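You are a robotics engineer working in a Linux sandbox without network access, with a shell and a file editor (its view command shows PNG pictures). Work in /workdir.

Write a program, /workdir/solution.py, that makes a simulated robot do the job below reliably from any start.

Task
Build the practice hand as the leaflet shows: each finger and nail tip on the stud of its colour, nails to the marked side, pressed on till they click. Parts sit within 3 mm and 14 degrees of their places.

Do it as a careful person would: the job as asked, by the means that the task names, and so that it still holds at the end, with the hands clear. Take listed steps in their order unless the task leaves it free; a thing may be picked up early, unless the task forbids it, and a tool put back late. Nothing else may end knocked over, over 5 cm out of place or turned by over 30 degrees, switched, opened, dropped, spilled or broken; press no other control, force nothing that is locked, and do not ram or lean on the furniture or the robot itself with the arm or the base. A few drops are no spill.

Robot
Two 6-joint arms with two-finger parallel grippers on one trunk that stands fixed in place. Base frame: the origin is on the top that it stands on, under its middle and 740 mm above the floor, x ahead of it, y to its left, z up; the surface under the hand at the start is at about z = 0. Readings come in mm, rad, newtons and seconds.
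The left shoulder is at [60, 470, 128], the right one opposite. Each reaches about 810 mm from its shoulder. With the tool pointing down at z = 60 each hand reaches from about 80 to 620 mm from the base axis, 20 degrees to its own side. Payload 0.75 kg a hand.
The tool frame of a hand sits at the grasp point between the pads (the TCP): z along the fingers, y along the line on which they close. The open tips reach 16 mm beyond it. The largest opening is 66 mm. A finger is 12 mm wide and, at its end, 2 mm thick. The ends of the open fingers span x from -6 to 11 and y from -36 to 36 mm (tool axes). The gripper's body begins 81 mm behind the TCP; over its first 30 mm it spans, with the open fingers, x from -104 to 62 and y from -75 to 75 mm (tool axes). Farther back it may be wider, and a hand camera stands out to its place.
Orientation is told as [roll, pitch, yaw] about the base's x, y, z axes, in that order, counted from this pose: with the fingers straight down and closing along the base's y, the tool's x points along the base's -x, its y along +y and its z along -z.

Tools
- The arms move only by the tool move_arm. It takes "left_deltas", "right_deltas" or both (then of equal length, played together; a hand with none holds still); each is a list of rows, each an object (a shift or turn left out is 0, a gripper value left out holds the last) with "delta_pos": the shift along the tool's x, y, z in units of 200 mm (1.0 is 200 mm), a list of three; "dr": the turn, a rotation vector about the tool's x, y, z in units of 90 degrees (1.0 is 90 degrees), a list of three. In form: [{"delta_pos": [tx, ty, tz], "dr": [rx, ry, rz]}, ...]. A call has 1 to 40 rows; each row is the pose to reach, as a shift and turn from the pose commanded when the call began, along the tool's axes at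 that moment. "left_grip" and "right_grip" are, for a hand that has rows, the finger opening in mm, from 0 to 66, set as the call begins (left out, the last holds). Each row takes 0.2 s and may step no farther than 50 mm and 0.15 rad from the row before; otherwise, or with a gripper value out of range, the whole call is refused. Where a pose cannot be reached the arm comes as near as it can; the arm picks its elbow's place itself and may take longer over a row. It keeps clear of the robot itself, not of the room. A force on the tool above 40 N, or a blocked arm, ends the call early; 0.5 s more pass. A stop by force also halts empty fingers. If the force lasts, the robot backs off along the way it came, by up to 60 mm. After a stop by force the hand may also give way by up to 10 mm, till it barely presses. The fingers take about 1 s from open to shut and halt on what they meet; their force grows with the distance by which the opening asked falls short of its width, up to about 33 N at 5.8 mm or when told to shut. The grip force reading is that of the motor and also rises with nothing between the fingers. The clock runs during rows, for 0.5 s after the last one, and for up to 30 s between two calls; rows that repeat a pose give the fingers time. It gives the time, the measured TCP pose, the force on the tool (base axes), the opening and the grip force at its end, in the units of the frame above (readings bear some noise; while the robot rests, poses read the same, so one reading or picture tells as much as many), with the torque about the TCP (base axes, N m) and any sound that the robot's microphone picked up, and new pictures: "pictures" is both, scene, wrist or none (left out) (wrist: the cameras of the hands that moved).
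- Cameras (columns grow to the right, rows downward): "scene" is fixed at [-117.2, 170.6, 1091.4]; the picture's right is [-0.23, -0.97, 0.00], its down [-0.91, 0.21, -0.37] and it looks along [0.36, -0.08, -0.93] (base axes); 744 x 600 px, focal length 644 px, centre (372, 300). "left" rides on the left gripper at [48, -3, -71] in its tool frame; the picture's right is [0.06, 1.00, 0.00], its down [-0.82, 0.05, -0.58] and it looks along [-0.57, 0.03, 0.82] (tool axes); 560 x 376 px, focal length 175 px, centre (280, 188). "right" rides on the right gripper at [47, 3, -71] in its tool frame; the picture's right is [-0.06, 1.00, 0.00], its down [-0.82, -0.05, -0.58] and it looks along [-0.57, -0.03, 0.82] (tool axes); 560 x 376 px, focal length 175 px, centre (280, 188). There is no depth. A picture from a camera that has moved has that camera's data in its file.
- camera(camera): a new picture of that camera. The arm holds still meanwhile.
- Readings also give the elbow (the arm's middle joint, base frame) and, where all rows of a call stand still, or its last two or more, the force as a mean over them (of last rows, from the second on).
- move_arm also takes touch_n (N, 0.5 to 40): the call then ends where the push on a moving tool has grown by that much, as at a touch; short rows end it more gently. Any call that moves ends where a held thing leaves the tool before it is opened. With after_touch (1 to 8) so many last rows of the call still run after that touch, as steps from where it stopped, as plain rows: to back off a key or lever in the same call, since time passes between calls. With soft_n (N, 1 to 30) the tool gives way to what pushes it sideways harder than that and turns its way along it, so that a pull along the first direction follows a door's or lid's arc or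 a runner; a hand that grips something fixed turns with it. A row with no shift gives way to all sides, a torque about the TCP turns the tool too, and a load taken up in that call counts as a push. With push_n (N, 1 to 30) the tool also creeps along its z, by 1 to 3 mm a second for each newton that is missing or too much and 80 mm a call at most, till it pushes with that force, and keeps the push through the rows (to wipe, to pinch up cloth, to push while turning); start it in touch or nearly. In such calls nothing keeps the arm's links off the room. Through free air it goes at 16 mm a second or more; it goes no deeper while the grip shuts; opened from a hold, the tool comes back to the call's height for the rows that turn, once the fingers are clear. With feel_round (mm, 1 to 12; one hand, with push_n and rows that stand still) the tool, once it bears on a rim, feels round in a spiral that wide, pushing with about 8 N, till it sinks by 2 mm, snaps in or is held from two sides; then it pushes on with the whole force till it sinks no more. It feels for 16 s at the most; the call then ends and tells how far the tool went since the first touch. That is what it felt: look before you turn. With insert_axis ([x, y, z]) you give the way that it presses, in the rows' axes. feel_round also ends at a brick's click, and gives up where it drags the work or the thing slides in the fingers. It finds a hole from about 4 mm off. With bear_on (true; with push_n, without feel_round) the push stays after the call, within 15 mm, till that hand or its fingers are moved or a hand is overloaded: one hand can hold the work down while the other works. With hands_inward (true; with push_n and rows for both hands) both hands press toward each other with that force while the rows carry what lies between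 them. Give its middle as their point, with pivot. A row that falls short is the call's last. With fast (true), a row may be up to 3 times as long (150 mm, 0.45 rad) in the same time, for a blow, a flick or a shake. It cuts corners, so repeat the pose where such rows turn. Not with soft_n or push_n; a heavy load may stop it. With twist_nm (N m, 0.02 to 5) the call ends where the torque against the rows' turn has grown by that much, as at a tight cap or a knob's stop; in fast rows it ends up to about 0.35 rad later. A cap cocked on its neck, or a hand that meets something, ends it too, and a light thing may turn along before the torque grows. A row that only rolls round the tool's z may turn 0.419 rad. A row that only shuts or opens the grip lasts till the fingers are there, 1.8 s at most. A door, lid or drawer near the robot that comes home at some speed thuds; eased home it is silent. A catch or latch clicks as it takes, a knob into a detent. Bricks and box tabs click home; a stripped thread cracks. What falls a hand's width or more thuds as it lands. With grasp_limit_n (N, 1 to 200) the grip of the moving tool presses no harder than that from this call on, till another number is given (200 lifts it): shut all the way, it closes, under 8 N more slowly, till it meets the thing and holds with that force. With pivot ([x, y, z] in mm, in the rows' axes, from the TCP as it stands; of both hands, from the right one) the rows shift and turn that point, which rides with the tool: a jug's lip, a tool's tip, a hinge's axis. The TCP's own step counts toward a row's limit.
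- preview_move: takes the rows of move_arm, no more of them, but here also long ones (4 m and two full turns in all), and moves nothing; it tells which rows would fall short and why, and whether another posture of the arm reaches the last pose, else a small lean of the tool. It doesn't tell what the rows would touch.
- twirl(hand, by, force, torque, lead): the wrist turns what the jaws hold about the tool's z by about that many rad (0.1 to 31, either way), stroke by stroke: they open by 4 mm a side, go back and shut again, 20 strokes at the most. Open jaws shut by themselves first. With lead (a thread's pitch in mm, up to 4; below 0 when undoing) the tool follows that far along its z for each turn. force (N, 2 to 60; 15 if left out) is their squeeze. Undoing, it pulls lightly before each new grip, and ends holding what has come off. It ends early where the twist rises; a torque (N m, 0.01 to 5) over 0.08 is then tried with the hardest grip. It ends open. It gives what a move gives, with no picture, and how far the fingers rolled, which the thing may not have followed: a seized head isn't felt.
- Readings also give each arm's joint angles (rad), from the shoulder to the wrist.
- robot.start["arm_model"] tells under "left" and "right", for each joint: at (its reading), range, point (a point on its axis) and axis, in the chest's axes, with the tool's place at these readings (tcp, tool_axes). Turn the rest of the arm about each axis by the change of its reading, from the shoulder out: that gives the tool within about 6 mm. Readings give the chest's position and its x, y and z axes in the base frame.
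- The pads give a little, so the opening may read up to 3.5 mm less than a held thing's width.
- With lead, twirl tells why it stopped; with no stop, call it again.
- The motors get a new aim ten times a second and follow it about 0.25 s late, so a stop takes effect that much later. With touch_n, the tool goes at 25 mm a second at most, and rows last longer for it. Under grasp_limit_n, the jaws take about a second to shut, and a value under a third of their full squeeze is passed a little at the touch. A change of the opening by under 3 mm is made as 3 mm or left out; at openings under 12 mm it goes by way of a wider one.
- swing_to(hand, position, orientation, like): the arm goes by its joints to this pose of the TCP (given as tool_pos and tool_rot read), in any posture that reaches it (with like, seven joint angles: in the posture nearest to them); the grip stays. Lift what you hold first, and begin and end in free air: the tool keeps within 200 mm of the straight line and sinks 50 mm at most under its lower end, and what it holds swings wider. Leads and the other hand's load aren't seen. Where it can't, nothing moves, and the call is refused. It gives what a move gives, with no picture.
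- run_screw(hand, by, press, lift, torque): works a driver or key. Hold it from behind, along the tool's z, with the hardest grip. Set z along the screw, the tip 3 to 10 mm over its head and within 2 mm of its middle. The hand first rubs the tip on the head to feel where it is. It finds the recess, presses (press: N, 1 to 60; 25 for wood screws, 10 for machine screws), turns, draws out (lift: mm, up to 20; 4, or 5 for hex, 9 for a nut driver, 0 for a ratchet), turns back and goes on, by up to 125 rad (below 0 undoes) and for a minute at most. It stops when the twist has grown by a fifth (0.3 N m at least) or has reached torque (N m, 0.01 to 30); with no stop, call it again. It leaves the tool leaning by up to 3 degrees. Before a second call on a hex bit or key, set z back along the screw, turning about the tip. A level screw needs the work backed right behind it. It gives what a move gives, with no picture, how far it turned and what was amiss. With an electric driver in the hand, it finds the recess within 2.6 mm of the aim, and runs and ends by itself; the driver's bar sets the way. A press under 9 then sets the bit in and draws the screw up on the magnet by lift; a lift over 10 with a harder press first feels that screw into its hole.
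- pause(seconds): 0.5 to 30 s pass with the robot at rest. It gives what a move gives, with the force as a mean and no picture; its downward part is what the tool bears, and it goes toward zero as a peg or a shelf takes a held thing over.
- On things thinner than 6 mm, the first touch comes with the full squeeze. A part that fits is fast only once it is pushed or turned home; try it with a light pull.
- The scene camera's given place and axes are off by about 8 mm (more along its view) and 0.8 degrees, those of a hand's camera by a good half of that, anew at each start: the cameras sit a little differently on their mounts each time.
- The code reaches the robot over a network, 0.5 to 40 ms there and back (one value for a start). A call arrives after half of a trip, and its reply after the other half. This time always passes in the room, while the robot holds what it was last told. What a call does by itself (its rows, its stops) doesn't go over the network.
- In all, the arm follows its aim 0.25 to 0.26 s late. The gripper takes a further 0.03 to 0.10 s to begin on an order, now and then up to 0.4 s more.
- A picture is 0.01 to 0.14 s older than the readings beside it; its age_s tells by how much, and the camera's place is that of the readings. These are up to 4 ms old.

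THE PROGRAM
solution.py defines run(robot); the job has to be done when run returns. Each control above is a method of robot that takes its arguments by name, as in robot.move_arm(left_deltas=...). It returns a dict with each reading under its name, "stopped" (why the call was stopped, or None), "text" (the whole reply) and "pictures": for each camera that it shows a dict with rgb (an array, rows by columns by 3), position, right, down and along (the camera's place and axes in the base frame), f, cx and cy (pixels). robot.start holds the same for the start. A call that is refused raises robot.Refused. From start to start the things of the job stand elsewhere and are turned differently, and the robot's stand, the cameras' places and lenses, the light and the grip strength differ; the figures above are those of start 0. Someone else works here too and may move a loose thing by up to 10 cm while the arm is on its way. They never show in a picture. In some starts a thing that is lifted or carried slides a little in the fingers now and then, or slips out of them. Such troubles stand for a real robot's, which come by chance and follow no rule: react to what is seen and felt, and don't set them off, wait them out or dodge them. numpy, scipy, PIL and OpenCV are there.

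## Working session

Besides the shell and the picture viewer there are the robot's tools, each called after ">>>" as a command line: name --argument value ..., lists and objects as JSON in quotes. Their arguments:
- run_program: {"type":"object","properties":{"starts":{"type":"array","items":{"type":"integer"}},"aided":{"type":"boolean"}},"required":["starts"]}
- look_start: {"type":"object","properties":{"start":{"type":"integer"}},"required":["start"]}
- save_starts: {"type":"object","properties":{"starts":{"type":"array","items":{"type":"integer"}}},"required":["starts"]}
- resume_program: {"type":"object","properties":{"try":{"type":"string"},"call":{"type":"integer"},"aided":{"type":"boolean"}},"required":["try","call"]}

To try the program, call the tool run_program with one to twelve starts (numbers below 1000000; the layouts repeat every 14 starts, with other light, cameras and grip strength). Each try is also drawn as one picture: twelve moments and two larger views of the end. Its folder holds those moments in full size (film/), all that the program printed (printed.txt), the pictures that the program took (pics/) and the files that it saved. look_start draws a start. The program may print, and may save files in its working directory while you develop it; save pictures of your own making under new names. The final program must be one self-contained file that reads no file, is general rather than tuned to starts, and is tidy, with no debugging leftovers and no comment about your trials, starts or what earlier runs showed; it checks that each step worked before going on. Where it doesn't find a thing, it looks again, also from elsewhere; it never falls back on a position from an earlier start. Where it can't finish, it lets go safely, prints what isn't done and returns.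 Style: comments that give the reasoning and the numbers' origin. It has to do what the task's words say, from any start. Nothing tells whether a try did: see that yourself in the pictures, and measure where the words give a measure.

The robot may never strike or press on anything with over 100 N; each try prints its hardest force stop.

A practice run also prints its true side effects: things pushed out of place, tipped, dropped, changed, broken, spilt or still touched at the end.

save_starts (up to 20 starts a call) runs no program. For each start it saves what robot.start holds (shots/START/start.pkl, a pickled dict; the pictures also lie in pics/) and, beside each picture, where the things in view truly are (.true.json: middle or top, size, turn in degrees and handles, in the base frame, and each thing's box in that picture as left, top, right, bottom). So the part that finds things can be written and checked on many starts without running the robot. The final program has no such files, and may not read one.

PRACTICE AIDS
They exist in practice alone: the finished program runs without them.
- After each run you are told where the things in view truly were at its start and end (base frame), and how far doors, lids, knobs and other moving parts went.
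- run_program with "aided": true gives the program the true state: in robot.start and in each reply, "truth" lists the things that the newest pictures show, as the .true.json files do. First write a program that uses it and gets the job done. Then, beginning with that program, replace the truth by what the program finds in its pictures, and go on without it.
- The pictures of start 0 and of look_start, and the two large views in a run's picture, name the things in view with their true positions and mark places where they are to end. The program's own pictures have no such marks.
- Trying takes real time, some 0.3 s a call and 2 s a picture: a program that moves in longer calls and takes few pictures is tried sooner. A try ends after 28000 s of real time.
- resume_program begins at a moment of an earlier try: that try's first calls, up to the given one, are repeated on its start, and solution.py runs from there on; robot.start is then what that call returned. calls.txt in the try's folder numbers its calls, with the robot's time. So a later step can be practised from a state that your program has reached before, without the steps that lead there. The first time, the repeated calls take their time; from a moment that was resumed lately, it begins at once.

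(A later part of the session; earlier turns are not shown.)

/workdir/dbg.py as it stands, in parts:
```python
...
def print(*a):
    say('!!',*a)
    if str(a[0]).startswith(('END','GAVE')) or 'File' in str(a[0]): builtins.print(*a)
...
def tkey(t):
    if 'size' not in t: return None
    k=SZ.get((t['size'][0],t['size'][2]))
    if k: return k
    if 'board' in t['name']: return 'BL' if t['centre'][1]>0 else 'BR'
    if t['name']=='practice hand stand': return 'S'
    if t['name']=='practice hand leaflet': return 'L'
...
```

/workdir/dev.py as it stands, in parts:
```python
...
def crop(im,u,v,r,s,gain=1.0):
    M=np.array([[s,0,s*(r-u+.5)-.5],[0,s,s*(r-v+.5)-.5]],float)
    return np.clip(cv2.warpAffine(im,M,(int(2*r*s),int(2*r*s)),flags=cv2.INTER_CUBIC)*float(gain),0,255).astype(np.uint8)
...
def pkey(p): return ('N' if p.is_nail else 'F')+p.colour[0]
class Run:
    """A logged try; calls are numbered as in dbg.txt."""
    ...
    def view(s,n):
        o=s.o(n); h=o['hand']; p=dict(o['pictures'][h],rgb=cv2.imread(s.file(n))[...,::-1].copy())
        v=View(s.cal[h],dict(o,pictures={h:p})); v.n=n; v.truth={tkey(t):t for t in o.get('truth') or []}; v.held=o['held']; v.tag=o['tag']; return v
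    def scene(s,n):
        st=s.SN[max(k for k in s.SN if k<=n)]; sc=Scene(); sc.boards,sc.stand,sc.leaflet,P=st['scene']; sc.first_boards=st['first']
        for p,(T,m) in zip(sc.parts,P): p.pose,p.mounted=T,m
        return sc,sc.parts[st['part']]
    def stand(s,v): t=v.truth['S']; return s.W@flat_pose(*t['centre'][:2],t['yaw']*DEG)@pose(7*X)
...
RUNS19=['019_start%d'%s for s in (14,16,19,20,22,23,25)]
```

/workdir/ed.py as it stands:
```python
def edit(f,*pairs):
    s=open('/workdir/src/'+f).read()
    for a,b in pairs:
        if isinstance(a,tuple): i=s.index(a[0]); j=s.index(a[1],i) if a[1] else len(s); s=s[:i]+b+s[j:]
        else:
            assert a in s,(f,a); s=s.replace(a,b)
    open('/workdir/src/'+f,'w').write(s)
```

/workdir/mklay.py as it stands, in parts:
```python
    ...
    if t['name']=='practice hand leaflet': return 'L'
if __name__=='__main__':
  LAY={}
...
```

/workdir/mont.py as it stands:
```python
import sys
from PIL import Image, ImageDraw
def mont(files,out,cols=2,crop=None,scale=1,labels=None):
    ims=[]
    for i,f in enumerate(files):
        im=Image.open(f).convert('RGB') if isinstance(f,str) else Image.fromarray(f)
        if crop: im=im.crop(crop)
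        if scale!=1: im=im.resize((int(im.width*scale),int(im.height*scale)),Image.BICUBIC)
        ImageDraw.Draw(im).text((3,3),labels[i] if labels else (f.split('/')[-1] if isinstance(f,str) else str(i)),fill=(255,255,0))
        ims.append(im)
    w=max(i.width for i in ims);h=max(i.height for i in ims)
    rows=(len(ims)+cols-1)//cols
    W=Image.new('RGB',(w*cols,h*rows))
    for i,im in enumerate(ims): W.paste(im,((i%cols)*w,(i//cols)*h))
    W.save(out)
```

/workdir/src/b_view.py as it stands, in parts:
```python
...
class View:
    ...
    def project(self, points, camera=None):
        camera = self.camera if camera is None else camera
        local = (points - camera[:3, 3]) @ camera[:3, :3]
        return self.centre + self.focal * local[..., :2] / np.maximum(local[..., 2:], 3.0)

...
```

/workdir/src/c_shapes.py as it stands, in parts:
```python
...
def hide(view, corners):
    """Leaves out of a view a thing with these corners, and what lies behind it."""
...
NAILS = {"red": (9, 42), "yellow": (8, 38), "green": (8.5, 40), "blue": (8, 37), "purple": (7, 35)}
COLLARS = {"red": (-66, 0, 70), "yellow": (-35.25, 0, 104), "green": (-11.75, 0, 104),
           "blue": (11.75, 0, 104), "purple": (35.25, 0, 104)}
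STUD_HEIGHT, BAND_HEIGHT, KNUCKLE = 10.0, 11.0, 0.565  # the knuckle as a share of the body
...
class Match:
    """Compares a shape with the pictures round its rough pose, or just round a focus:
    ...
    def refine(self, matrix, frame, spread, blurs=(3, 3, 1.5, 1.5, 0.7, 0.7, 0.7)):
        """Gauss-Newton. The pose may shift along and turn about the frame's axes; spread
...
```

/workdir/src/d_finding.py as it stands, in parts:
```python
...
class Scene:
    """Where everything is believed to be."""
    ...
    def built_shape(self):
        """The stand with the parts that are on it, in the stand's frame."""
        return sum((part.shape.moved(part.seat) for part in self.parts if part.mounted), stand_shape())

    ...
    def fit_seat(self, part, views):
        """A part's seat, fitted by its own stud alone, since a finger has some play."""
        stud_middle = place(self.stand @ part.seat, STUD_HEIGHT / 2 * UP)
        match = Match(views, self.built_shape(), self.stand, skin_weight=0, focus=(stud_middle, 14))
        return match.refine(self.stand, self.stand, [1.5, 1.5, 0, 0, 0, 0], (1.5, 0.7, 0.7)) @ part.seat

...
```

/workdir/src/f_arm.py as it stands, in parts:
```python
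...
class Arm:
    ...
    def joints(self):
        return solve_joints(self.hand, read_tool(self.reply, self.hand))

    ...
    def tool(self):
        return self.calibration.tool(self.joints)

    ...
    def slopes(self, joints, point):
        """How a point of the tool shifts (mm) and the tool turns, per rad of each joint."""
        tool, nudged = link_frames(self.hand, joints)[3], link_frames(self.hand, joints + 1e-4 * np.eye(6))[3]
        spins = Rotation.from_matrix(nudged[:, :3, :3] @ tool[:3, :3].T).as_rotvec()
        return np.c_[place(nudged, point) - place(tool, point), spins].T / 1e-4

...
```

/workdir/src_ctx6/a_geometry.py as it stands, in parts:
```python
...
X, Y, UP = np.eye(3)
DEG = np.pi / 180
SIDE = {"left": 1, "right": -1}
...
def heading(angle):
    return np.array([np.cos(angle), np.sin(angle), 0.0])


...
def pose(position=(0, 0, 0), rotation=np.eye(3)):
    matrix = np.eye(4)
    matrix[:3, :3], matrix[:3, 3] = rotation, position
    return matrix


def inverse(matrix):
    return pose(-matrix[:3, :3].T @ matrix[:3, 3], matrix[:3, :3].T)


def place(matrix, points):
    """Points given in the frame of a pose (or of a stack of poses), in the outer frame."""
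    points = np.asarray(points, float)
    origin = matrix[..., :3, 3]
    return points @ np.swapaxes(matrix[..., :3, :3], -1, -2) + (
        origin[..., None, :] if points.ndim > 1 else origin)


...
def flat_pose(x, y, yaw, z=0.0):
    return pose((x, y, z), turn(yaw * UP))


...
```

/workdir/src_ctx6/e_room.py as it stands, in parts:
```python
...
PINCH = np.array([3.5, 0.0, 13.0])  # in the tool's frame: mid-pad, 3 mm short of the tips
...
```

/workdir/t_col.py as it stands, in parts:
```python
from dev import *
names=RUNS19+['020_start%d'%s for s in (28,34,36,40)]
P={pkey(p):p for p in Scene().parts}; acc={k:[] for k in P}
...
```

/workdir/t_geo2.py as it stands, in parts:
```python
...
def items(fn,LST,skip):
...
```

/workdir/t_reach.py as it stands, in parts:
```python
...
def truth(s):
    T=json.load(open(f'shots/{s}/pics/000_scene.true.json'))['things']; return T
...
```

```bash
cd /workdir; export OMP_NUM_THREADS=1 OPENBLAS_NUM_THREADS=1; python3 -c "
from dev import *
r=Run('020_start28')
o=r.o(375)
for t in o['truth']: print(t)
print(PINCH)
"; sed -n 1,180p src/e_room.py | head -120
```

```text
{'name': 'practice hand stand', 'centre': [255.0, 12.0, 57.0], 'size': [138.0, 124.0, 114.0], 'yaw': 97.0, 'tilt': 0, 'foot_top_z': [0.0, 114.0]}
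{'name': 'practice thumb', 'centre': [262.0, -45.0, 90.0], 'size': [20.0, 20.0, 40.0], 'yaw': 94.0, 'tilt': 0, 'foot_top_z': [70.0, 110.0]}
{'name': 'nail tip', 'centre': [332.0, -281.0, 8.0], 'size': [18.0, 19.0, 42.0], 'yaw': -178.0, 'tilt': 99, 'foot_top_z': [-8.0, 25.0]}
{'name': 'yellow banded finger', 'centre': [258.0, -15.0, 131.0], 'size': [17.0, 17.0, 54.0], 'yaw': 94.0, 'tilt': 0, 'foot_top_z': [104.0, 158.0]}
{'name': 'nail tip', 'centre': [189.0, -315.0, 7.0], 'size': [16.0, 17.0, 38.0], 'yaw': -89.0, 'tilt': 99, 'foot_top_z': [-7.0, 22.0]}
{'name': 'green banded finger', 'centre': [256.0, 8.0, 136.0], 'size': [18.0, 18.0, 63.0], 'yaw': 98.0, 'tilt': 0, 'foot_top_z': [104.0, 167.0]}
{'name': 'nail tip', 'centre': [255.0, 5.0, 190.0], 'size': [17.0, 18.0, 40.0], 'yaw': 98.0, 'tilt': 3, 'foot_top_z': [169.0, 211.0]}
{'name': 'blue banded finger', 'centre': [177.0, 349.0, 8.0], 'size': [17.0, 17.0, 58.0], 'yaw': 95.0, 'tilt': 90, 'foot_top_z': [-2.0, 19.0]}
{'name': 'nail tip', 'centre': [0.0, -118.0, 8.0], 'size': [16.0, 16.0, 37.0], 'yaw': -64.0, 'tilt': 87, 'foot_top_z': [-3.0, 19.0]}
{'name': 'purple banded finger', 'centre': [273.0, 136.0, 7.0], 'size': [15.0, 15.0, 44.0], 'yaw': 68.0, 'tilt': 90, 'foot_top_z': [-3.0, 18.0]}
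{'name': 'nail tip', 'centre': [32.0, -254.0, 6.0], 'size': [14.0, 15.0, 35.0], 'yaw': -166.0, 'tilt': 99, 'foot_top_z': [-6.0, 18.0]}
{'name': 'practice hand leaflet', 'centre': [471.0, -75.0, 133.0], 'size': [420.0, 193.0, 265.0], 'yaw': -95.0, 'tilt': 0, 'foot_top_z': [0.0, 265.0]}
{'name': 'practice hand parts board', 'centre': [168.0, -213.0, 10.0], 'size': [170.0, 240.0, 20.0], 'yaw': -92.0, 'tilt': 0, 'foot_top_z': [0.0, 20.0]}
{'name': 'practice hand parts board', 'centre': [164.0, 254.0, 10.0], 'size': [170.0, 240.0, 20.0], 'yaw': -90.0, 'tilt': 0, 'foot_top_z': [0.0, 20.0]}
[ 3.5  0.  13. ]
# --------------------------------------------------------------------------------------
# Keeping clear of things
# --------------------------------------------------------------------------------------

PINCH = np.array([3.5, 0.0, 13.0])  # in the tool's frame: mid-pad, 3 mm short of the tips


def box_surface(low, high, pitch=13.0):
    """Points on the faces of a box."""
    axes = [np.linspace(a, b, int(np.ceil((b - a) / pitch)) + 1) for a, b in zip(low, high)]
    points = np.stack(np.meshgrid(*axes), -1).reshape(-1, 3)
    return points[((points == low) | (points == high)).any(1)]


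# The gripper's rail, its small camera and its large camera, in the tool's frame.
BODY_POINTS = np.concatenate([box_surface((-20, -75, -95), (20, 75, -71)),
                              box_surface((43, -11, -105), (62, 11, -71)),
                              box_surface((-112, -22, -137), (-60, 22, -95))])
# Balls (x, y, z, radius) that cover the gripper's housing, the forearm and the upper arm.
HOUSING_BALLS = np.array([(0, 0, z, 42) for z in (-125, -150, -175, -200)], float)
FOREARM_BALLS = np.array([(x, 0, 0, 38) for x in range(60, 300, 40)], float)
UPPER_ARM_BALLS = np.array([(x, y, z, 15) for y in (-27, 27)
                            for x, z in ((0, 150), (0, 200), (0, 250), (0, 305), (60, 305))], float)


def hand_balls():
    """Balls that cover the shut gripper, and the way that each goes as it opens (-1, 0, 1)."""
    points = [np.c_[BODY_POINTS, np.zeros(len(BODY_POINTS))]]
    for z in (16.2, 12, 8, 4, 0, -6, -12, -18, -24, -30, -36, -42, -52, -62):
        low, high, inner, outer = (np.interp(-z, -JAW[:, 0], column) for column in JAW.T[1:])
        ring = box_surface((low, inner, z), (high, outer, z), 8.0)
        ring = ring[np.isin(ring[:, 0], (low, high)) | np.isin(ring[:, 1], (inner, outer))]
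        points += [np.c_[ring * [1, side, 1], np.full(len(ring), side)] for side in (1, -1)]
    points, sides = np.split(np.concatenate(points), [3], axis=1)
    # Far from the tips the gripper's place is less sure: by 4 % of the way.
    slack = 0.04 * np.maximum(np.linalg.norm(points - PINCH, axis=1) - 45, 0)
    return np.concatenate([np.c_[points, slack], HOUSING_BALLS]), np.r_[sides[:, 0], [0] * len(HOUSING_BALLS)]


HAND_BALLS, HAND_SIDES = hand_balls()


def part_balls(part):
    """Balls along a part's axis that cover it."""
    heights = np.linspace(part.radius - 1, part.length - part.radius + 2, 7)
    return np.c_[0 * heights, 0 * heights, heights, np.full(7, part.radius)]


class Solid:
    """A box, or with one half width a round rod along z, and the gap to be kept from it."""

    def __init__(self, frame, half_widths, heights, gap):
        self.frame = frame @ pose(np.mean(heights) * UP)
        self.half, self.gap = np.r_[half_widths, np.ptp(heights) / 2], gap
        self.reach = abs(self.frame[:3, :3]) @ (self.half if len(self.half) == 3 else self.half[[0, 0, 1]])

    def distance(self, points):
        local = abs((points - self.frame[:3, 3]) @ self.frame[:3, :3])
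        if len(self.half) == 2:
            local = np.stack([np.hypot(local[..., 0], local[..., 1]), local[..., 2]], -1)
        beyond = local - self.half
        return np.linalg.norm(np.maximum(beyond, 0), axis=-1) + np.minimum(beyond.max(-1), 0)

    def crowding(self, points, radii):
        """For (n, m, 3) balls, n numbers: 0 where the gap is kept, and 1 at a touch."""
        return np.maximum(1 - (self.distance(points) - radii).min(1) / self.gap, 0) ** 2


def fixed_solids():
    """The table and the robot's own fixed parts, and the wall with a sill on its right."""
    solids = [Solid(pose(), (2000, 2000), (-100, 0), 1.5),
              Solid(pose(), (48,), (0, 105), 15),
              Solid(pose(100 * UP, turn(-16.5 * DEG * Y)), (24,), (0, 500), 15),
              Solid(pose(-695 * Y), (2000, 100), (0, 1000), 12),
              Solid(pose((-160, -652, 0)), (200, 100), (260, 320), 8)]
    for shoulder in SHOULDER.values():
        foot = pose(shoulder * [1, 1, 0])
        solids += [Solid(foot, (98,), (0, 25), 8), Solid(foot, (60,), (0, 165), 12)]
    return solids


# The robot itself keeps the hand, as its motors read it, out of this drum (from preview_move).
BASE_DRUMS = {hand: Solid(pose(shoulder * [1, 1, 0]), (108,), (0, 86), 10) for hand, shoulder in SHOULDER.items()}


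def part_solids(part, matrix, gap):
    top = part.length - (0 if part.is_nail else STUD_HEIGHT)
    return [Solid(matrix, (part.radius - 0.5,), (0, top), gap),
            Solid(matrix, (3.4,), (0, part.length), gap / 2)][:1 if part.is_nail else 2]


class Room:
    """All that an arm could run into, as now known, but for the part or the board (told by
    its side) that it is to handle."""

    def __init__(self, scene, but=None):
        self.solids = fixed_solids()
        if scene.stand is None:
            # Before the first look: anything on the table, and the leaflet at its nearest.
            self.solids += [Solid(pose(200 * X), (300, 400), (0, 140), 20),
                            Solid(pose(360 * X, turn(27 * DEG * Y)), (75, 350), (-50, 290), 20)]
            return
        sheet = scene.leaflet @ pose(rotation=turn(np.arctan(LEAFLET_SLOPE) * Y)) @ pose(70 * X)
        self.solids += [Solid(sheet, (75, LEAFLET_HALF + 5), (-60, 300), 15),
                        Solid(scene.stand, (STAND_RADIUS,), (0, STAND_FOOT), 5),
                        Solid(scene.stand @ pose(-14 * X), (62, 22), (0, 69), 5),
                        Solid(scene.stand, (47, 13), (69, 104), 4)]
        self.solids += [Solid(board, BOARD_HALF, (0, BOARD_TOP), 3.5)
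                        for side, board in scene.boards.items() if side != but]
        if scene.parts_unknown:
            self.solids.append(Solid(pose(200 * X), (300, 400), (0, 80), 8))
        for part in scene.parts:
            seat = scene.stand @ part.seat
            if part.mounted:
                self.solids += part_solids(part, seat, 3)
            elif not part.is_nail and part is not but:
                self.solids.append(Solid(seat, (3.4,), (0, STUD_HEIGHT), 4))
            if part.pose is not None and part is not but:
                self.solids += part_solids(part, part.pose, 6)
```

```bash
cd /workdir; sed -n '/#348 MOUNTED/,/#400 /p' runs/020_start28/dbg.txt | cut -c1-170 | head -40; grep -n "== mount" runs/020_start*/dbg.txt | wc -l;  grep -n "== mount" runs/019_start*/dbg.txt | wc -l; sed -n '/== mount Ny/,/MOUNTED/p' runs/019_start23/dbg.txt | cut -c1-170
```

```text
#348 MOUNTED Fg TRUE [ 0.7 -0.5  0.5] tilt 0 yaw 0 real t=590
#350 overview 0.88 moved [ 1.4 -0.8 -0.4] 1.2 [247.4  24.6  -0.3] 98.2 ERR [ 2.6 -0.  -0.3] 0.1
#350 == inspect Ng
#356 inspect Ng 0.92 [ 167. -171.   35.] tilt 0 ERR [0.7 1.7 0.2] tilt 0 yaw 0
#356 plan right lean 6 pinch [ 0.   0.  12.5] open+14 roll 0
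#358 hover 0.58 [ 0.5 -0.1  0. ]
#358 hover Ng 0.92 [ 167. -171.   35.] tilt 0 ERR [1.2 1.5 0.2] tilt 0 yaw 0
#361 down [0.8 0.5 0.7] [0.5, 0.8, 1.5]
#363 at grasp [-0.1 -0.1  0.2] [0.2, -1.1, -0.2]
#364 width 15.6 11.5 18.0
#365 == mount Ng
#368 held 0.53 w 15.6 foot [0.4 0.2 0.9] turn [0.  1.2 0. ]  [-0.5  0.9 -0. ] tilt -1 yaw 0
#370 held 0.38 w 15.6 foot [-0.   0.2  0.7] turn [0. 1. 0.]  [-1.   0.8 -0.8] tilt -1 yaw -0
#370 stand 0.71 moved [-1.8  0.7  0.8] 0.0 [246.9  22.8   0.6] 98.2 ERR [0.8 0.7 0.6] 0.2
#370 seat [-0.3 -0.2 -0. ]
#370 SPOIL [0. 0.] 0
#378 above [ 0.6  0.3 12.9] [ 0.1 -0.2  0. ] F [2.5 6.4 2.5] t=543 TRUE [-0.3 -0.4 15. ] tilt 4 yaw 0
#379 pecked [0.5 0.3 6. ] [-0.2 -0.7  0.4] F [3.  7.6 5.8] t=545 TRUE [-0.2  0.6  8. ] tilt 4 yaw 0
#379 SPOIL [-0. -0.] 0
#386 above [0.1 0.5 9.7] [0.2 0.  0. ] F [1.9 4.8 3.3] t=550 TRUE [-1.2  0.7 11. ] tilt 4 yaw 0
#387 pecked [0.4 0.6 6. ] [-0.4 -0.7  0.1] F [3.3 8.9 5.1] t=552 TRUE [-1.2  0.7  8. ] tilt 5 yaw 0
#387 SPOIL [1.1 1. ] 0
#390 above [ 0.5 -0.3 13.4] [ 0.  -0.2  0.3] F [1.  3.2 1.1] t=554 TRUE [ 0.8  0.5 15. ] tilt 4 yaw 0
#391 pecked [-0.3 -0.3  5.9] [-0.6 -0.8  0. ] F [3.6 7.6 4.6] t=556 TRUE [-1.2  0.7  8. ] tilt 5 yaw 0
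#391 SPOIL [0. 0.] -6
#394 above [ 0.8  0.2 12.9] [-0.  -0.1 -0.2] F [-3.6 -7.5 -3.4] t=558 TRUE [-0.3 -0.4 15. ] tilt 4 yaw -6
#395 pecked [0.5 0.5 6. ] [-0.4 -0.7 -0.1] F [3.4 7.8 4.9] t=560 TRUE [-1.2  0.7  8. ] tilt 5 yaw -6
#395 SPOIL [-1.4  2.1] 0
#399 above [-0.5  0.6 12.9] [ 0.4 -0.1  0.3] F [ 0.7  1.8 -0.2] t=563 TRUE [-3.1  2.  15. ] tilt 4 yaw 0
#400 pecked [-0.4  0.3  7.6] [-0.2 -0.7  0.1] F [2.7 5.6 6.7] t=564 TRUE [-3.1  2.  10. ] tilt 5 yaw 0
44
56
#527 == mount Ny
#530 held 0.54 w 14.9 foot [1.8 0.  0.8] turn [-0.2  3.1 -2.3]  [-0.7  0.5 -0.6] tilt 2 yaw -1
#532 held 0.42 w 14.9 foot [ 0.5 -0.   0.2] turn [0.1 0.2 0.9]  [-1.3  1.  -1. ] tilt -3 yaw -2
#532 stand 0.23 moved [ 0.3  1.9 -1.5] 2.6 [153.9  33.8   0.2] 1.8 ERR [2.2 4.1 0.2] 5.1
#532 seat [-0.6 -1.   0. ]
#539 above [-0.2  0.4  9.6] [-0.3  0.   0.2] F [0.8 9.3 2.7] t=1421 TRUE [ 3.2  0.3 10. ] tilt 3 yaw 4
#540    >> right went: [-2.6, -1.3, -10.6] | heard: snap | stopped in row 3 : sank
#540 pressed [-2.5  0.5 -0.8] [ 3.5 -0.5  0.7] F [ 0.2 -3.8 -1.1] t=1431 TRUE [ 2.2 -0.8  0. ] tilt 3 yaw 4
#544 MOUNTED Ny TRUE [ 1.2 -0.9  0. ] tilt 1 yaw 4 real t=2701
```

```bash
cd /workdir; export OMP_NUM_THREADS=1 OPENBLAS_NUM_THREADS=1; cat > t_e1.py <<'EOF'
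from dev import *
import itertools
def mounts(names):
    for name in names:
        r=Run(name)
        for n,st in r.SN.items():
            if st['what']!='mount': continue
            ps=[k for k in r.pics if n<k<n+8 and r.o(k)['tag'].startswith('mount')][:2]
            if len(ps)<2: continue
            sc,p=r.scene(n); h=r.o(ps[0])['hand']
            fresh=r.o(n)['tag'].startswith('pick') and not any(m!=n and abs(m-n)<3 for m in r.SN)
            yield r,n,sc,p,st['arms'][h][6],ps,fresh
R20=['020_start%d'%s for s in (28,34,36,40,41)]
if __name__=='__main__':
    ims=[]
    for r,n,sc,p,held,ps,fresh in mounts(R20+RUNS19):
        if not p.is_nail or not fresh: continue
        v=r.view(ps[0]); T=v.tool@held; c=v.project(place(T,p.middle*0.8))
        im=crop(v.rgb,c[0],c[1],45,3,1.2)
        def P(x): return tuple(((v.project(place(T,x))-c+45)*3).astype(int))
        for z in (0,p.length*.5):
            for a in np.arange(0,360,30)*DEG: cv2.circle(im,P(heading(a)*(p.radius-1)+z*UP),1,(255,255,255),-1)
        cv2.circle(im,P(np.array([0,-p.radius-.6,p.length])),2,(0,255,255),-1)
        cv2.putText(im,'%s#%d t%d'%(r.name[-2:],n,v.truth[pkey(p)]['tilt']),(2,12),0,.5,(255,255,255),1); ims.append(im)
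    print(len(ims)); ims=ims[:20]; ims+=[ims[0]*0]*(-len(ims)%5)
    cv2.imwrite('v/a.png',np.vstack([np.hstack(ims[i:i+5]) for i in range(0,len(ims),5)])[...,::-1])
EOF
python3 t_e1.py
```

```text
26
```

View /workdir/v/a.png

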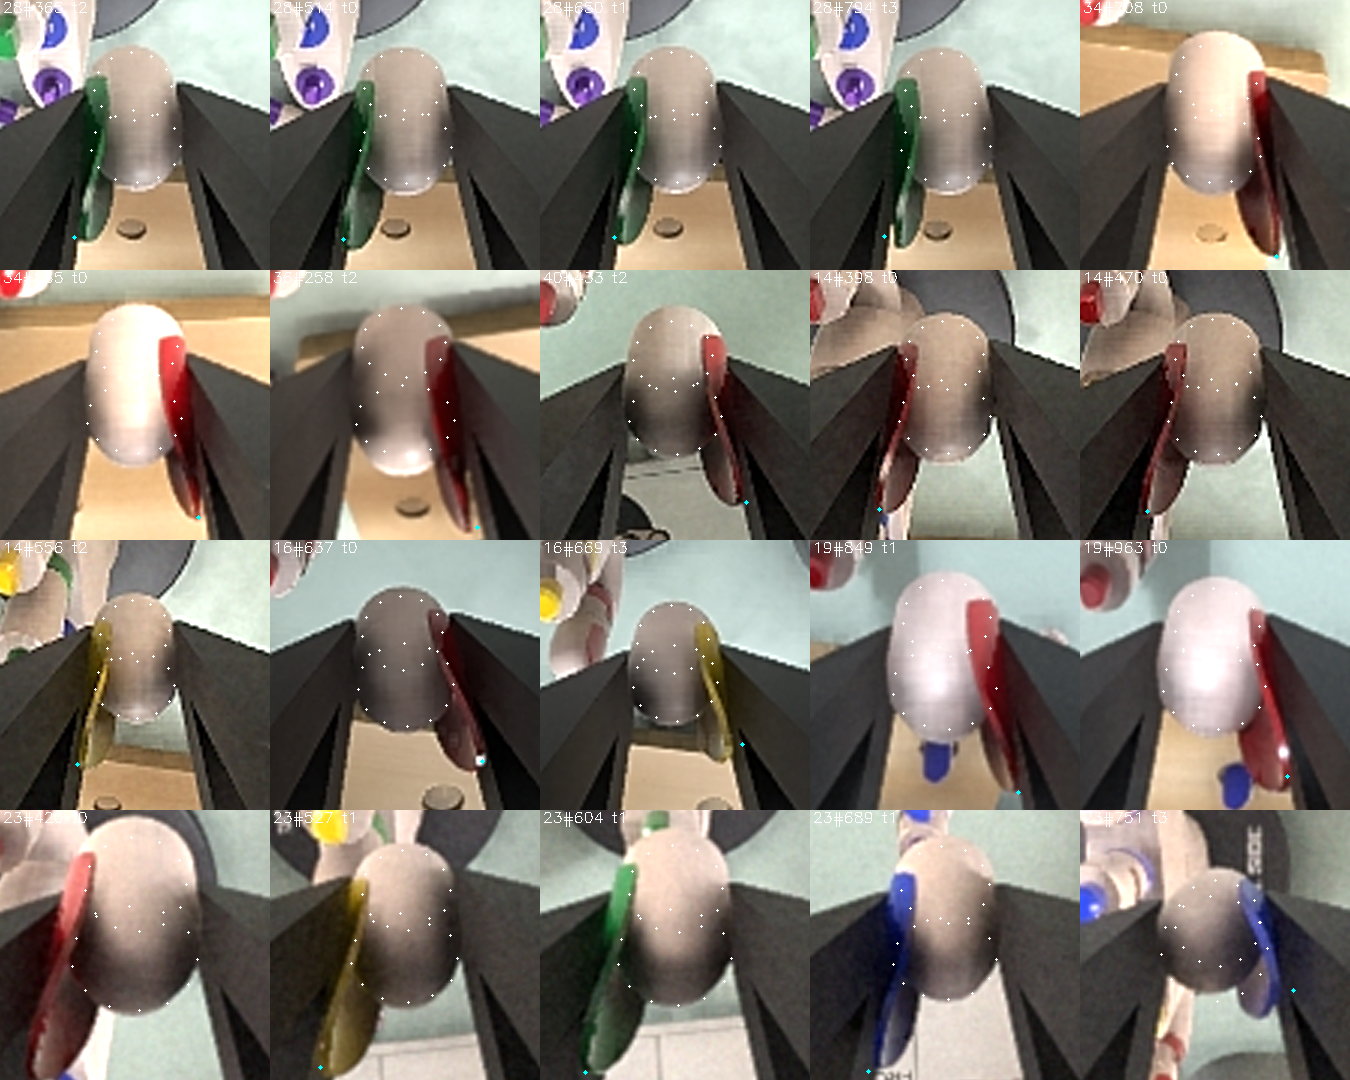

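```bash
cd /workdir; export OMP_NUM_THREADS=1 OPENBLAS_NUM_THREADS=1; python3 - <<'EOF'
from ed import edit
edit('c_shapes.py',('''COLLARS = {"red": (-66, 0, 70), "yellow": (-35.25, 0, 104), "green": (-11.75, 0, 104),
           "blue": (11.75, 0, 104), "purple": (35.25, 0, 104)}''','''COLLARS = {"red": (-64.9, 0, 70), "yellow": (-34.5, 0, 104), "green": (-11.5, 0, 104),
           "blue": (11.5, 0, 104), "purple": (34.5, 0, 104)}'''))
EOF
cat > t_e2.py <<'EOF'
from t_e1 import *
# collect: for each fresh mount the views, the free-air calls near the seat and the truth
def true_stand(T):
    """stand pose from its own truth and that of the fingers on it"""
    t=T['S']; S=flat_pose(*t['centre'][:2],t['yaw']*DEG)@pose(7*X); P=[]
    for p in Scene().parts[:5]:
        q=T.get(pkey(p))
        if q and np.linalg.norm(place(S@p.seat,p.middle)-q['centre'])<2.6 and q['tilt']<2 and abs(place(S@p.seat,p.middle)[2]-q['centre'][2])<.8: P.append((place(p.seat,p.middle),np.array(q['centre'])))
    def res(x):
        M=S@flat_pose(*x); return np.concatenate([(place(M,-7*X)-place(S,-7*X))[:2]/.3,[x[2]/(.55*DEG)]]+[(place(M,a)-b)[:2]/.35 for a,b in P])
    return S@flat_pose(*least_squares(res,np.zeros(3)).x)
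E=[]
for r,n,sc,p,held,ps,fresh in mounts(R20+RUNS19):
    if not fresh: continue
    calls=[]; k=ps[1]+1
    while k<=len(r.L):
        o=r.o(k)
        if not o['tag'].startswith('mount') or 'push_n' in o['options'] or o['pictures']: break
        T={tkey(t):t for t in o['truth']}
        if 'S' not in T or pkey(p) not in T: break
        S=true_stand(T); D=place(inverse(S@p.seat),T[pkey(p)]['centre'])-p.middle
        if D[2]<10.6: break
        calls.append((r.arm(k).tool,D,T[pkey(p)]['tilt'],S,np.array(T[pkey(p)]['centre']))); k+=1
    calls=[c for c in calls if c[1][2]<25]
    if calls: E.append((r.name,n,held,ps,calls))
pickle.dump(E,open('cache_e2.pkl','wb')); print(len(E),[len(e[4]) for e in E])
EOF
python3 t_e2.py
cat > t_e3.py <<'EOF'
from t_e1 import *
E=pickle.load(open('cache_e2.pkl','rb')); RR={}
def events():
    for name,n,held,ps,calls in E:
        r=RR.setdefault(name,None) or RR.__setitem__(name,Run(name)) or RR[name]
        sc,p=r.scene(n); V=[r.view(k) for k in ps]; yield r,n,sc,p,held,V,calls
def centre(p): return p.middle+(np.array([0,-.45,0]) if p.is_nail else 0)
def error(p,seat,held,calls):
    # believed minus true, of the part's centre relative to the seat; x along the tool's x
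    e=np.mean([place(inverse(seat)@tool@held,centre(p))-p.middle-D for tool,D,*_ in calls],0)
    s=np.sign(calls[0][0][:3,0]@seat[:3,0]); return e*[s,s,1]
def fith(p,v,held,spread,skin=.4):
    axis = held[:3, 2]
    pinch = pose(held[:3, 3] + axis * (axis @ (PINCH - held[:3, 3])), np.c_[np.cross(Y, axis), Y, axis])
    m = Match([v], p.shape, v.tool @ held, slack=10, skin_weight=skin); m.windows[0].known[..., 0] = 1
    f = m.refine(v.tool @ held, v.tool @ pinch, spread); return inverse(v.tool) @ f
def fits(sc,V,zs):
    near=sc.stand.copy()
    if not zs: near[2,3]=0
    m=Match(V,sc.built_shape(),near,skin_weight=0); return m.refine(near,near,[6,6,zs,0,0,.004])
def report(res):
    for k,L in res.items():
        A=np.array([a for a,_ in L]); nail=np.array([b for _,b in L])
        print('%-14s'%k,' | '.join('%s mean %s sd %s'%(w,B.mean(0).round(2),(1.48*np.median(abs(B-np.median(B,0)),0)).round(2)) for w,B in (('F',A[~nail]),('N',A[nail]))),' <1mm: %d/%d'%((np.linalg.norm(A[:,:2],axis=1)<1).sum(),len(A)))
if __name__=='__main__':
    res=collections.defaultdict(list)
    for r,n,sc,p,held,V,calls in events():
        H={'prior':held,'loose':fith(p,V[1],fith(p,V[0],held,[1.5,.3,1.5,0,.07,0]),[1.5,.3,1.5,0,.07,0]),'xy':fith(p,V[1],held,[1.5,.3,0,0,0,0])}
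        for v in V: hide(v,place(v.tool@H['loose'],p.shape.corners))
        base=sc.stand; line=''
        for zs in (2,0):
            sc.stand=base; sc.stand=fits(sc,V,zs)
            for sn,seat in (('stand',sc.stand@p.seat),('seat',sc.fit_seat(p,V))):
                for hn,h in H.items():
                    e=error(p,seat,h,calls); res['z%d %s %s'%(zs,sn,hn)].append((e,p.is_nail))
                    if zs==0 and sn=='seat' and hn!='loose': line+=' %s %s'%(hn,e.round(1))
        print(r.name[-2:],n,pkey(p),'tilt',calls[0][2],line,flush=True)
    report(res)
EOF
time python3 t_e3.py
```

```text
64 [1, 2, 6, 1, 1, 5, 1, 2, 3, 2, 4, 6, 3, 3, 3, 2, 1, 1, 1, 2, 1, 5, 3, 5, 5, 5, 5, 2, 5, 5, 5, 5, 5, 5, 2, 5, 4, 2, 5, 5, 5, 5, 5, 5, 2, 5, 5, 5, 4, 5, 5, 4, 5, 4, 5, 5, 5, 5, 5, 5, 5, 5, 5, 3]
28 165 Fy tilt 0  prior [ 1.  -0.   0.8] xy [ 1.  -0.2  0.8]
28 270 Fg tilt 1  prior [ 0.2 -1.2  1.2] xy [ 0.9 -0.7  1.2]
28 365 Ng tilt 3  prior [-0.8  0.5  0.5] xy [-0.5  0.1  0.4]
28 514 Ng tilt 1  prior [ 0.5  0.6 -0.2] xy [ 0.1  0.5 -0.2]
28 650 Ng tilt 2  prior [-0.8  0.3 -0.4] xy [-0.8  0.1 -0.4]
28 794 Ng tilt 3  prior [-1.   0.7 -1.3] xy [-0.9  0.2 -1.3]
34 79 Fr tilt 1  prior [0.3 2.5 0. ] xy [-0.7  2.3  0. ]
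34 232 Fr tilt 0  prior [-0.2  2.   0.1] xy [-0.9  1.8  0.1]
34 353 Fr tilt 1  prior [0.5 1.  0.1] xy [-1.3  0.9  0.1]
34 530 Fr tilt 0  prior [-0.3 -0.6  0.1] xy [-0.9 -0.5  0.1]
34 620 Fy tilt 1  prior [ 0.   1.2 -0.4] xy [-1.3  0.8 -0.4]
34 708 Nr tilt 1  prior [-0.8 -1.3 -0.6] xy [ 0.5 -1.2 -0.6]
34 865 Nr tilt 2  prior [-0.3 -0.4 -0.3] xy [ 1.2 -0.6 -0.3]
36 65 Fr tilt 0  prior [ 0.7 -1.   2. ] xy [ 0.3 -1.1  2. ]
36 152 Fy tilt 1  prior [ 1.2 -1.   1.3] xy [ 0.5 -1.1  1.3]
36 258 Nr tilt 2  prior [0.1 0.5 0.4] xy [0.2 0.8 0.4]
40 71 Fr tilt 1  prior [-1.2  0.9 -0.2] xy [-1.8  0.7 -0.2]
40 159 Fg tilt 2  prior [-0.7  0.3  0.3] xy [-0.6  0.3  0.3]
40 255 Fp tilt 2  prior [ 0.5 -0.8 -1. ] xy [-0.6 -0.9 -1. ]
40 350 Fp tilt 2  prior [-0.4  0.2  1.2] xy [-1.1 -0.   1.2]
40 433 Nr tilt 3  prior [-2.1 -0.7 -0.3] xy [-1.2 -0.8 -0.3]
14 101 Fy tilt 0  prior [0.6 1.  1.8] xy [0.9 0.8 1.8]
14 167 Fg tilt 4  prior [1.8 0.1 1.2] xy [1.1 0.1 1.3]
14 243 Fb tilt 1  prior [0.2 0.1 1.3] xy [ 1.4 -0.1  1.3]
14 330 Fp tilt 1  prior [-0.3  1.5  1.1] xy [0.4 1.4 1.1]
14 398 Nr tilt 1  prior [-1.5 -0.9 -0.7] xy [-0.9 -0.9 -0.7]
14 470 Nr tilt 0  prior [-1.6 -0.9 -0.9] xy [-1.1 -1.  -0.9]
14 556 Ny tilt 2  prior [-0.8 -1.3 -0.1] xy [-0.  -1.3 -0.2]
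16 72 Fr tilt 1  prior [ 0.8 -1.3 -0.1] xy [-1.2 -1.3 -0.1]
16 198 Fy tilt 1  prior [-0.2 -1.2  0.5] xy [-0.7 -1.1  0.5]
16 234 Fg tilt 1  prior [-0.4  0.2 -0.1] xy [-0.8  0.3 -0.1]
16 341 Fb tilt 1  prior [-1.4  0.2 -0.1] xy [-1.5  0.1 -0.1]
16 637 Nr tilt 0  prior [-0.2  0.5  1.5] xy [0.1 0.4 1.5]
16 669 Ny tilt 4  prior [ 0.6 -0.   1.5] xy [-0.   0.1  1.5]
19 189 Fr tilt 1  prior [-2.   1.1 -0. ] xy [-2.2  1.  -0. ]
19 246 Fr tilt 1  prior [-1.4  1.1 -0.2] xy [-2.6  0.9 -0.3]
19 409 Fr tilt 1  prior [-1.5  1.  -0.9] xy [-2.1  0.8 -0.9]
19 582 Fg tilt 2  prior [ 0.3  1.4 -0.7] xy [-1.5  1.2 -0.6]
19 685 Fb tilt 2  prior [ 2.1 -0.6  1.3] xy [ 1.8 -0.9  1.3]
19 754 Fp tilt 0  prior [-1.2  1.3 -0.4] xy [-1.4  1.1 -0.4]
19 849 Nr tilt 0  prior [-1.9 -0.6  0.8] xy [-0.7 -0.9  0.8]
19 963 Nr tilt 0  prior [-1.7 -0.4 -0. ] xy [-2.1 -0.9 -0. ]
20 68 Fr tilt 1  prior [0.4 1.4 0.2] xy [-0.8  1.   0.2]
20 105 Fy tilt 1  prior [ 0.3  0.3 -0.4] xy [-1.  -0.1 -0.4]
22 65 Fr tilt 1  prior [ 1.4 -1.1  2.5] xy [ 1.8 -1.3  2.5]
22 114 Fy tilt 0  prior [ 2.2 -0.8  1.2] xy [ 2.  -0.9  1.2]
22 289 Fb tilt 1  prior [0.6 1.3 1.4] xy [1.2 1.3 1.4]
23 67 Fr tilt 1  prior [ 0.4 -0.1  0.7] xy [ 0.7 -0.3  0.7]
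23 113 Fy tilt 1  prior [ 1.  -0.1 -0.3] xy [ 0.5 -0.4 -0.3]
23 145 Fg tilt 1  prior [ 0.3  0.3 -0.6] xy [ 0.9  0.3 -0.6]
23 212 Fb tilt 0  prior [ 0.7 -0.7  0.3] xy [ 1.3 -0.8  0.3]
23 315 Fp tilt 1  prior [ 1.7 -0.   0. ] xy [ 1.8 -0.1  0. ]
23 420 Nr tilt 4  prior [-1.1  0.   0.7] xy [1.3 0.2 0.8]
23 527 Ny tilt 3  prior [ 1.4 -0.   0.9] xy [ 2.4 -0.1  0.9]
23 604 Ng tilt 3  prior [-0.1  0.4  0.9] xy [1.3 0.6 0.8]
23 810 Nb tilt 6  prior [-0.1  1.3  2.5] xy [2.6 1.3 2.4]
23 947 Np tilt 4  prior [-2.3  0.5  0.5] xy [-0.5  0.5  0.5]
25 100 Fr tilt 0  prior [ 0.4 -0.8  0.1] xy [ 1.  -0.8  0.1]
25 210 Fy tilt 1  prior [-0.9 -1.9 -0. ] xy [ 0.6 -1.4 -0.1]
25 300 Fg tilt 1  prior [ 1.2 -0.9 -0.3] xy [ 2.  -0.8 -0.3]
25 370 Fb tilt 1  prior [ 0.7 -0.2 -0.1] xy [ 1.8 -0.1 -0.1]
25 505 Nr tilt 0  prior [-0.2  0.4  0.2] xy [0.2 0.3 0.2]
25 608 Nr tilt 2  prior [-0.5  1.7  0.1] xy [0.1 1.7 0.1]
25 672 Ny tilt 1  prior [ 1.2 -1.2  0.4] xy [ 1.9 -1.7  0.5]
z2 stand prior F mean [-0.03  0.21 -0.15] sd [0.91 1.35 0.95] | N mean [-0.87  0.27 -1.12] sd [0.98 0.93 0.99]  <1mm: 17/64
z2 stand loose F mean [-0.64  0.05 -0.57] sd [1.3  1.16 1.54] | N mean [-0.39  0.12 -2.34] sd [1.59 0.97 1.19]  <1mm: 15/64
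z2 stand xy    F mean [-0.29  0.1  -0.15] sd [1.4  1.25 0.94] | N mean [-0.12  0.18 -1.12] sd [1.26 1.17 1.01]  <1mm: 13/64
z2 seat prior  F mean [ 0.02  0.13 -0.15] sd [0.76 1.41 0.95] | N mean [-1.   -0.05 -1.12] sd [1.01 0.81 0.99]  <1mm: 21/64
z2 seat loose  F mean [-0.59 -0.03 -0.57] sd [1.34 1.24 1.54] | N mean [-0.52 -0.19 -2.34] sd [1.43 0.88 1.19]  <1mm: 15/64
z2 seat xy     F mean [-0.23  0.03 -0.15] sd [1.41 1.24 0.94] | N mean [-0.25 -0.13 -1.12] sd [1.12 1.02 1.01]  <1mm: 18/64
z0 stand prior F mean [0.11 0.22 0.37] sd [0.85 1.3  0.7 ] | N mean [-0.64  0.26  0.26] sd [0.99 0.93 0.81]  <1mm: 17/64
z0 stand loose F mean [-0.5   0.06 -0.05] sd [1.46 1.12 0.96] | N mean [-0.16  0.12 -0.96] sd [1.39 1.27 1.19]  <1mm: 13/64
z0 stand xy    F mean [-0.14  0.12  0.37] sd [1.6  1.21 0.68] | N mean [0.1  0.18 0.26] sd [0.96 1.32 0.9 ]  <1mm: 13/64
z0 seat prior  F mean [0.23 0.15 0.37] sd [0.87 1.3  0.7 ] | N mean [-0.61 -0.02  0.26] sd [1.04 0.76 0.81]  <1mm: 21/64
z0 seat loose  F mean [-0.38 -0.   -0.05] sd [1.55 1.21 0.96] | N mean [-0.13 -0.16 -0.96] sd [1.28 1.06 1.19]  <1mm: 13/64
z0 seat xy     F mean [-0.02  0.05  0.37] sd [1.67 1.23 0.68] | N mean [ 0.13 -0.1   0.26] sd [1.34 0.99 0.9 ]  <1mm: 16/64
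real	0m30.492s
user	0m28.369s
sys	0m1.528s
```

```bash
cd /workdir; export OMP_NUM_THREADS=1 OPENBLAS_NUM_THREADS=1; cat > t_e4.py <<'EOF'
from t_e1 import *
# backlash? residual of the held part's true centre against the joints' last way, in free air
rows=[];Y_=[]
for name in R20+RUNS19:
    r=Run(name); grp=[]; last=None; way={h:np.zeros(6) for h in SIDE}; prev={}
    def flush():
        if len(grp)>=4:
            A=np.array([g[0] for g in grp]); B=np.array([g[1] for g in grp]); rows.extend(A-A.mean(0)); Y_.extend(B-B.mean(0))
        grp.clear()
    for k in range(1,len(r.L)+1):
        o=r.o(k); h=o['hand']; a=r.arm(k); q=a.joints
        if h in prev: d=q-prev[h]; way[h]=np.where(abs(d)>.001,np.sign(d),way[h])
        prev[h]=q
        if not o['tag'].startswith('mount') or o['held'] is None or o['pictures']: flush(); continue
        T={tkey(t):t for t in o['truth']}; key=o['tag'].split()[1]; p=[p for p in Scene().parts if pkey(p)==key][0] if last is None or pkey(last)!=key else last; last=p
        if key not in T: continue
        z=T[key]['centre'][2]-p.middle[2]-p.seat[2,3]
        if z<10.6 and T[key]['tilt']>2 or 'push_n' in o['options']: flush(); continue
        if z<10.6 or z>30: continue
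        e=np.array(T[key]['centre'])-place(a.tool@o['held'],p.middle)
        J=a.slopes(q,place(o['held'],p.middle))[:3]
        grp.append((J*way[h]*1e-3,e))
    flush()
A=np.concatenate(rows); b=np.concatenate(Y_); print(A.shape)
x,res,*_=np.linalg.lstsq(A,b,rcond=None); print('mrad per way',x,'+-',np.sqrt(np.diag(np.linalg.inv(A.T@A)))*.4,'rms',b.std(),(b-A@x).std())
EOF
python3 t_e4.py; python3 - <<'EOF'
import re,glob
for d in sorted(glob.glob('/workdir/runs/020_start*')):
    cur=None
    for l in open(d+'/dbg.txt'):
        v=[x.split() for x in re.findall(r'\[([^\]]*)\]',l)]
        if '== mount' in l:
            if cur and cur[1]: print(cur[0],' '.join(cur[1][:6]))
            cur=(d[-2:]+l.strip().replace(' == mount',''),[])
        elif 'SPOIL' in l: sp=[float(x) for x in v[0]]
        elif 'REAL' in l: sp=[0,0]
        elif ' pecked ' in l and len(v)>3 and float(v[3][2])<4:
            cur[1].append('(%.1f,%.1f t%s)'%(float(v[0][0])+sp[0],float(v[0][1])+sp[1],l.split('tilt')[-1].split()[0]))
EOF
```

```text
(3309, 6)
mrad per way [ 0.17  0.03 -0.01  0.08 -0.17  2.89] +- [0.03 0.03 0.04 0.07 0.07 5.49] rms 0.3829193503182337 0.3806959099988798
28#68 Fr (-1.2,-0.2 t2) (-0.7,0.4 t2) (-0.8,0.3 t1) (-0.5,0.4 t2) (-1.0,0.4 t2) (-0.9,1.2 t1)
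28#132 Fr (-0.8,-0.1 t2)
28#165 Fy (-1.0,-0.1 t0) (-1.2,0.1 t0) (-1.0,0.0 t0) (-1.2,0.4 t1) (-1.4,0.6 t1) (-1.1,0.3 t1)
28#232 Fy (-0.8,-0.2 t0)
28#270 Fg (-1.1,-0.2 t3) (-0.6,-0.4 t3) (-1.0,0.2 t3) (-0.2,-0.9 t3) (0.4,-0.5 t2) (-0.2,-0.6 t4)
28#331 Fg (-0.3,-0.4 t1)
34#79 Fr (1.0,-0.8 t1) (0.8,-0.8 t1) (1.1,-0.6 t3)
34#124 Fr (-1.6,2.7 t41) (0.0,-1.2 t34)
34#232 Fr (1.4,-0.8 t0) (1.0,-0.9 t0) (0.7,-1.0 t0) (0.3,-0.8 t1)
34#353 Fr (1.4,-0.7 t1) (1.3,-0.9 t0) (-3.6,3.7 t41)
34#398 Fr (-1.3,3.3 t36) (-1.7,-0.3 t34) (-0.4,-1.6 t39)
34#530 Fr (0.4,-0.9 t6) (-0.0,-1.1 t6) (-0.5,-1.1 t5)
34#580 Fr (1.6,-1.0 t4)
34#620 Fy (0.6,-1.1 t1) (0.8,-1.1 t1) (0.4,-1.1 t1) (0.7,-0.9 t1) (0.2,-0.5 t2)
34#676 Fy (2.3,-0.8 t2)
36#65 Fr (2.3,1.1 t9) (-0.7,-0.0 t8)
36#117 Fr (2.0,1.0 t3)
36#152 Fy (0.2,1.2 t1) (-0.1,1.2 t1) (-0.3,1.3 t1)
36#204 Fy (1.4,0.8 t3)
40#71 Fr (0.5,0.0 t6) (0.7,-0.4 t5)
40#124 Fr (0.6,0.3 t7)
40#159 Fg (-1.0,0.3 t2) (-1.5,-0.4 t3)
40#255 Fp (-2.2,0.1 t2)
40#350 Fp (1.3,0.1 t2) (1.2,0.1 t1) (1.3,-0.1 t2) (1.8,-0.2 t1)
40#403 Fp (1.5,0.5 t2)
```

```bash
cd /workdir; export OMP_NUM_THREADS=1 OPENBLAS_NUM_THREADS=1; cat > t_e5.py <<'EOF'
from t_e3 import *
ims=[]
for r,n,sc,p,held,V,calls in events():
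    if (r.name[-2:],n) not in (('34',620),('36',152),('34',232),('28',165)): continue
    for v in V: hide(v,place(v.tool@held,p.shape.corners))
    sc.stand=fits(sc,V,0); seat=sc.fit_seat(p,V)
    for v in V:
        c=v.project(place(seat,5*UP)); R=60; S=3
        im=crop(v.rgb,c[0],c[1],R,S,1.2)
        def P(x): return tuple(((v.project(x)-c+R)*S).astype(int))
        for q in sc.parts[:5]:
            if q.mounted: continue
            for z,rad in ((0,q.radius),(10,3)):
                for a in np.arange(0,360,30)*DEG: cv2.circle(im,P(place(sc.stand@q.seat,heading(a)*rad+z*UP)),1,(255,255,255),-1)
        one=fits(sc,[v],0); print(r.name,n,'single view',place(inverse(sc.stand@p.seat),place(one@p.seat,0*UP)).round(1),'foot',place(inverse(seat),(v.tool@held)[:3,3]).round(0),'eye',place(inverse(seat),v.eye).round(0),v.joints.round(2))
        ims.append(im)
    print('  offsets',r.cal[V[0].calibration.hand].scaled.round(1))
cv2.imwrite('v/a.png',np.vstack([np.hstack(ims[i:i+4]) for i in range(0,len(ims),4)])[...,::-1])
EOF
python3 t_e5.py
```

```text
020_start28 165 single view [-0.2 -0.3 -0. ] foot [-1. 30. 32.] eye [-42.  28. 133.] [-1.23  0.54 -0.58 -0.1   1.53 -2.84]
020_start28 165 single view [ 0.2  0.3 -0. ] foot [  0. -34.  36.] eye [-42. -36. 136.] [-1.11  0.63 -0.74 -0.09  1.62 -2.73]
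  offsets [-1.1 -0.6  0.1  1.7  1.3 -1.8 -0.   0.3 -0.8  2.2 -0.5 -1.   0.2 -1.1  1.3 -0.7 -0.6]
020_start34 232 single view [-0.   0.1  0. ] foot [-1. 30. 36.] eye [-52.  29. 131.] [-1.24  0.13  0.16 -0.07  1.16  0.39]
020_start34 232 single view [ 0.  -0.1  0. ] foot [ -3. -31.  34.] eye [-54. -33. 129.] [-1.39  0.08  0.24 -0.05  1.13  0.23]
  offsets [ 0.2  0.2 -0.5  0.4  0.2 -0.8  0.3  0.4  0.6  1.2 -1.  -0.3  0.4 -1.   0.5  0.2 -0.2]
020_start34 620 single view [ 0.  -0.1  0. ] foot [-4. 30. 32.] eye [-55.  28. 127.] [-1.26  0.15  0.04 -0.05  1.27  0.3 ]
020_start34 620 single view [0.  0.1 0. ] foot [ -3. -30.  32.] eye [-55. -32. 127.] [-1.41  0.11  0.09 -0.04  1.25  0.15]
  offsets [ 0.2  0.2 -0.5  0.4  0.2 -0.8  0.3  0.4  0.6  1.2 -1.  -0.3  0.4 -1.   0.5  0.2 -0.2]
020_start36 152 single view [ 0.  -0.5 -0. ] foot [-4. 27. 34.] eye [-59.  25. 132.] [-1.29  0.25 -0.11 -0.02  1.33  0.43]
020_start36 152 single view [-0.   0.5 -0. ] foot [ -3. -32.  36.] eye [-60. -35. 133.] [-1.43  0.17 -0.   -0.01  1.29  0.29]
  offsets [ 0.7  0.5 -0.3 -0.6  0.1  0.   0.1  0.8 -0.2 -0.9 -1.4  0.7 -0.1 -2.5  0.4  0.9 -0. ]
```

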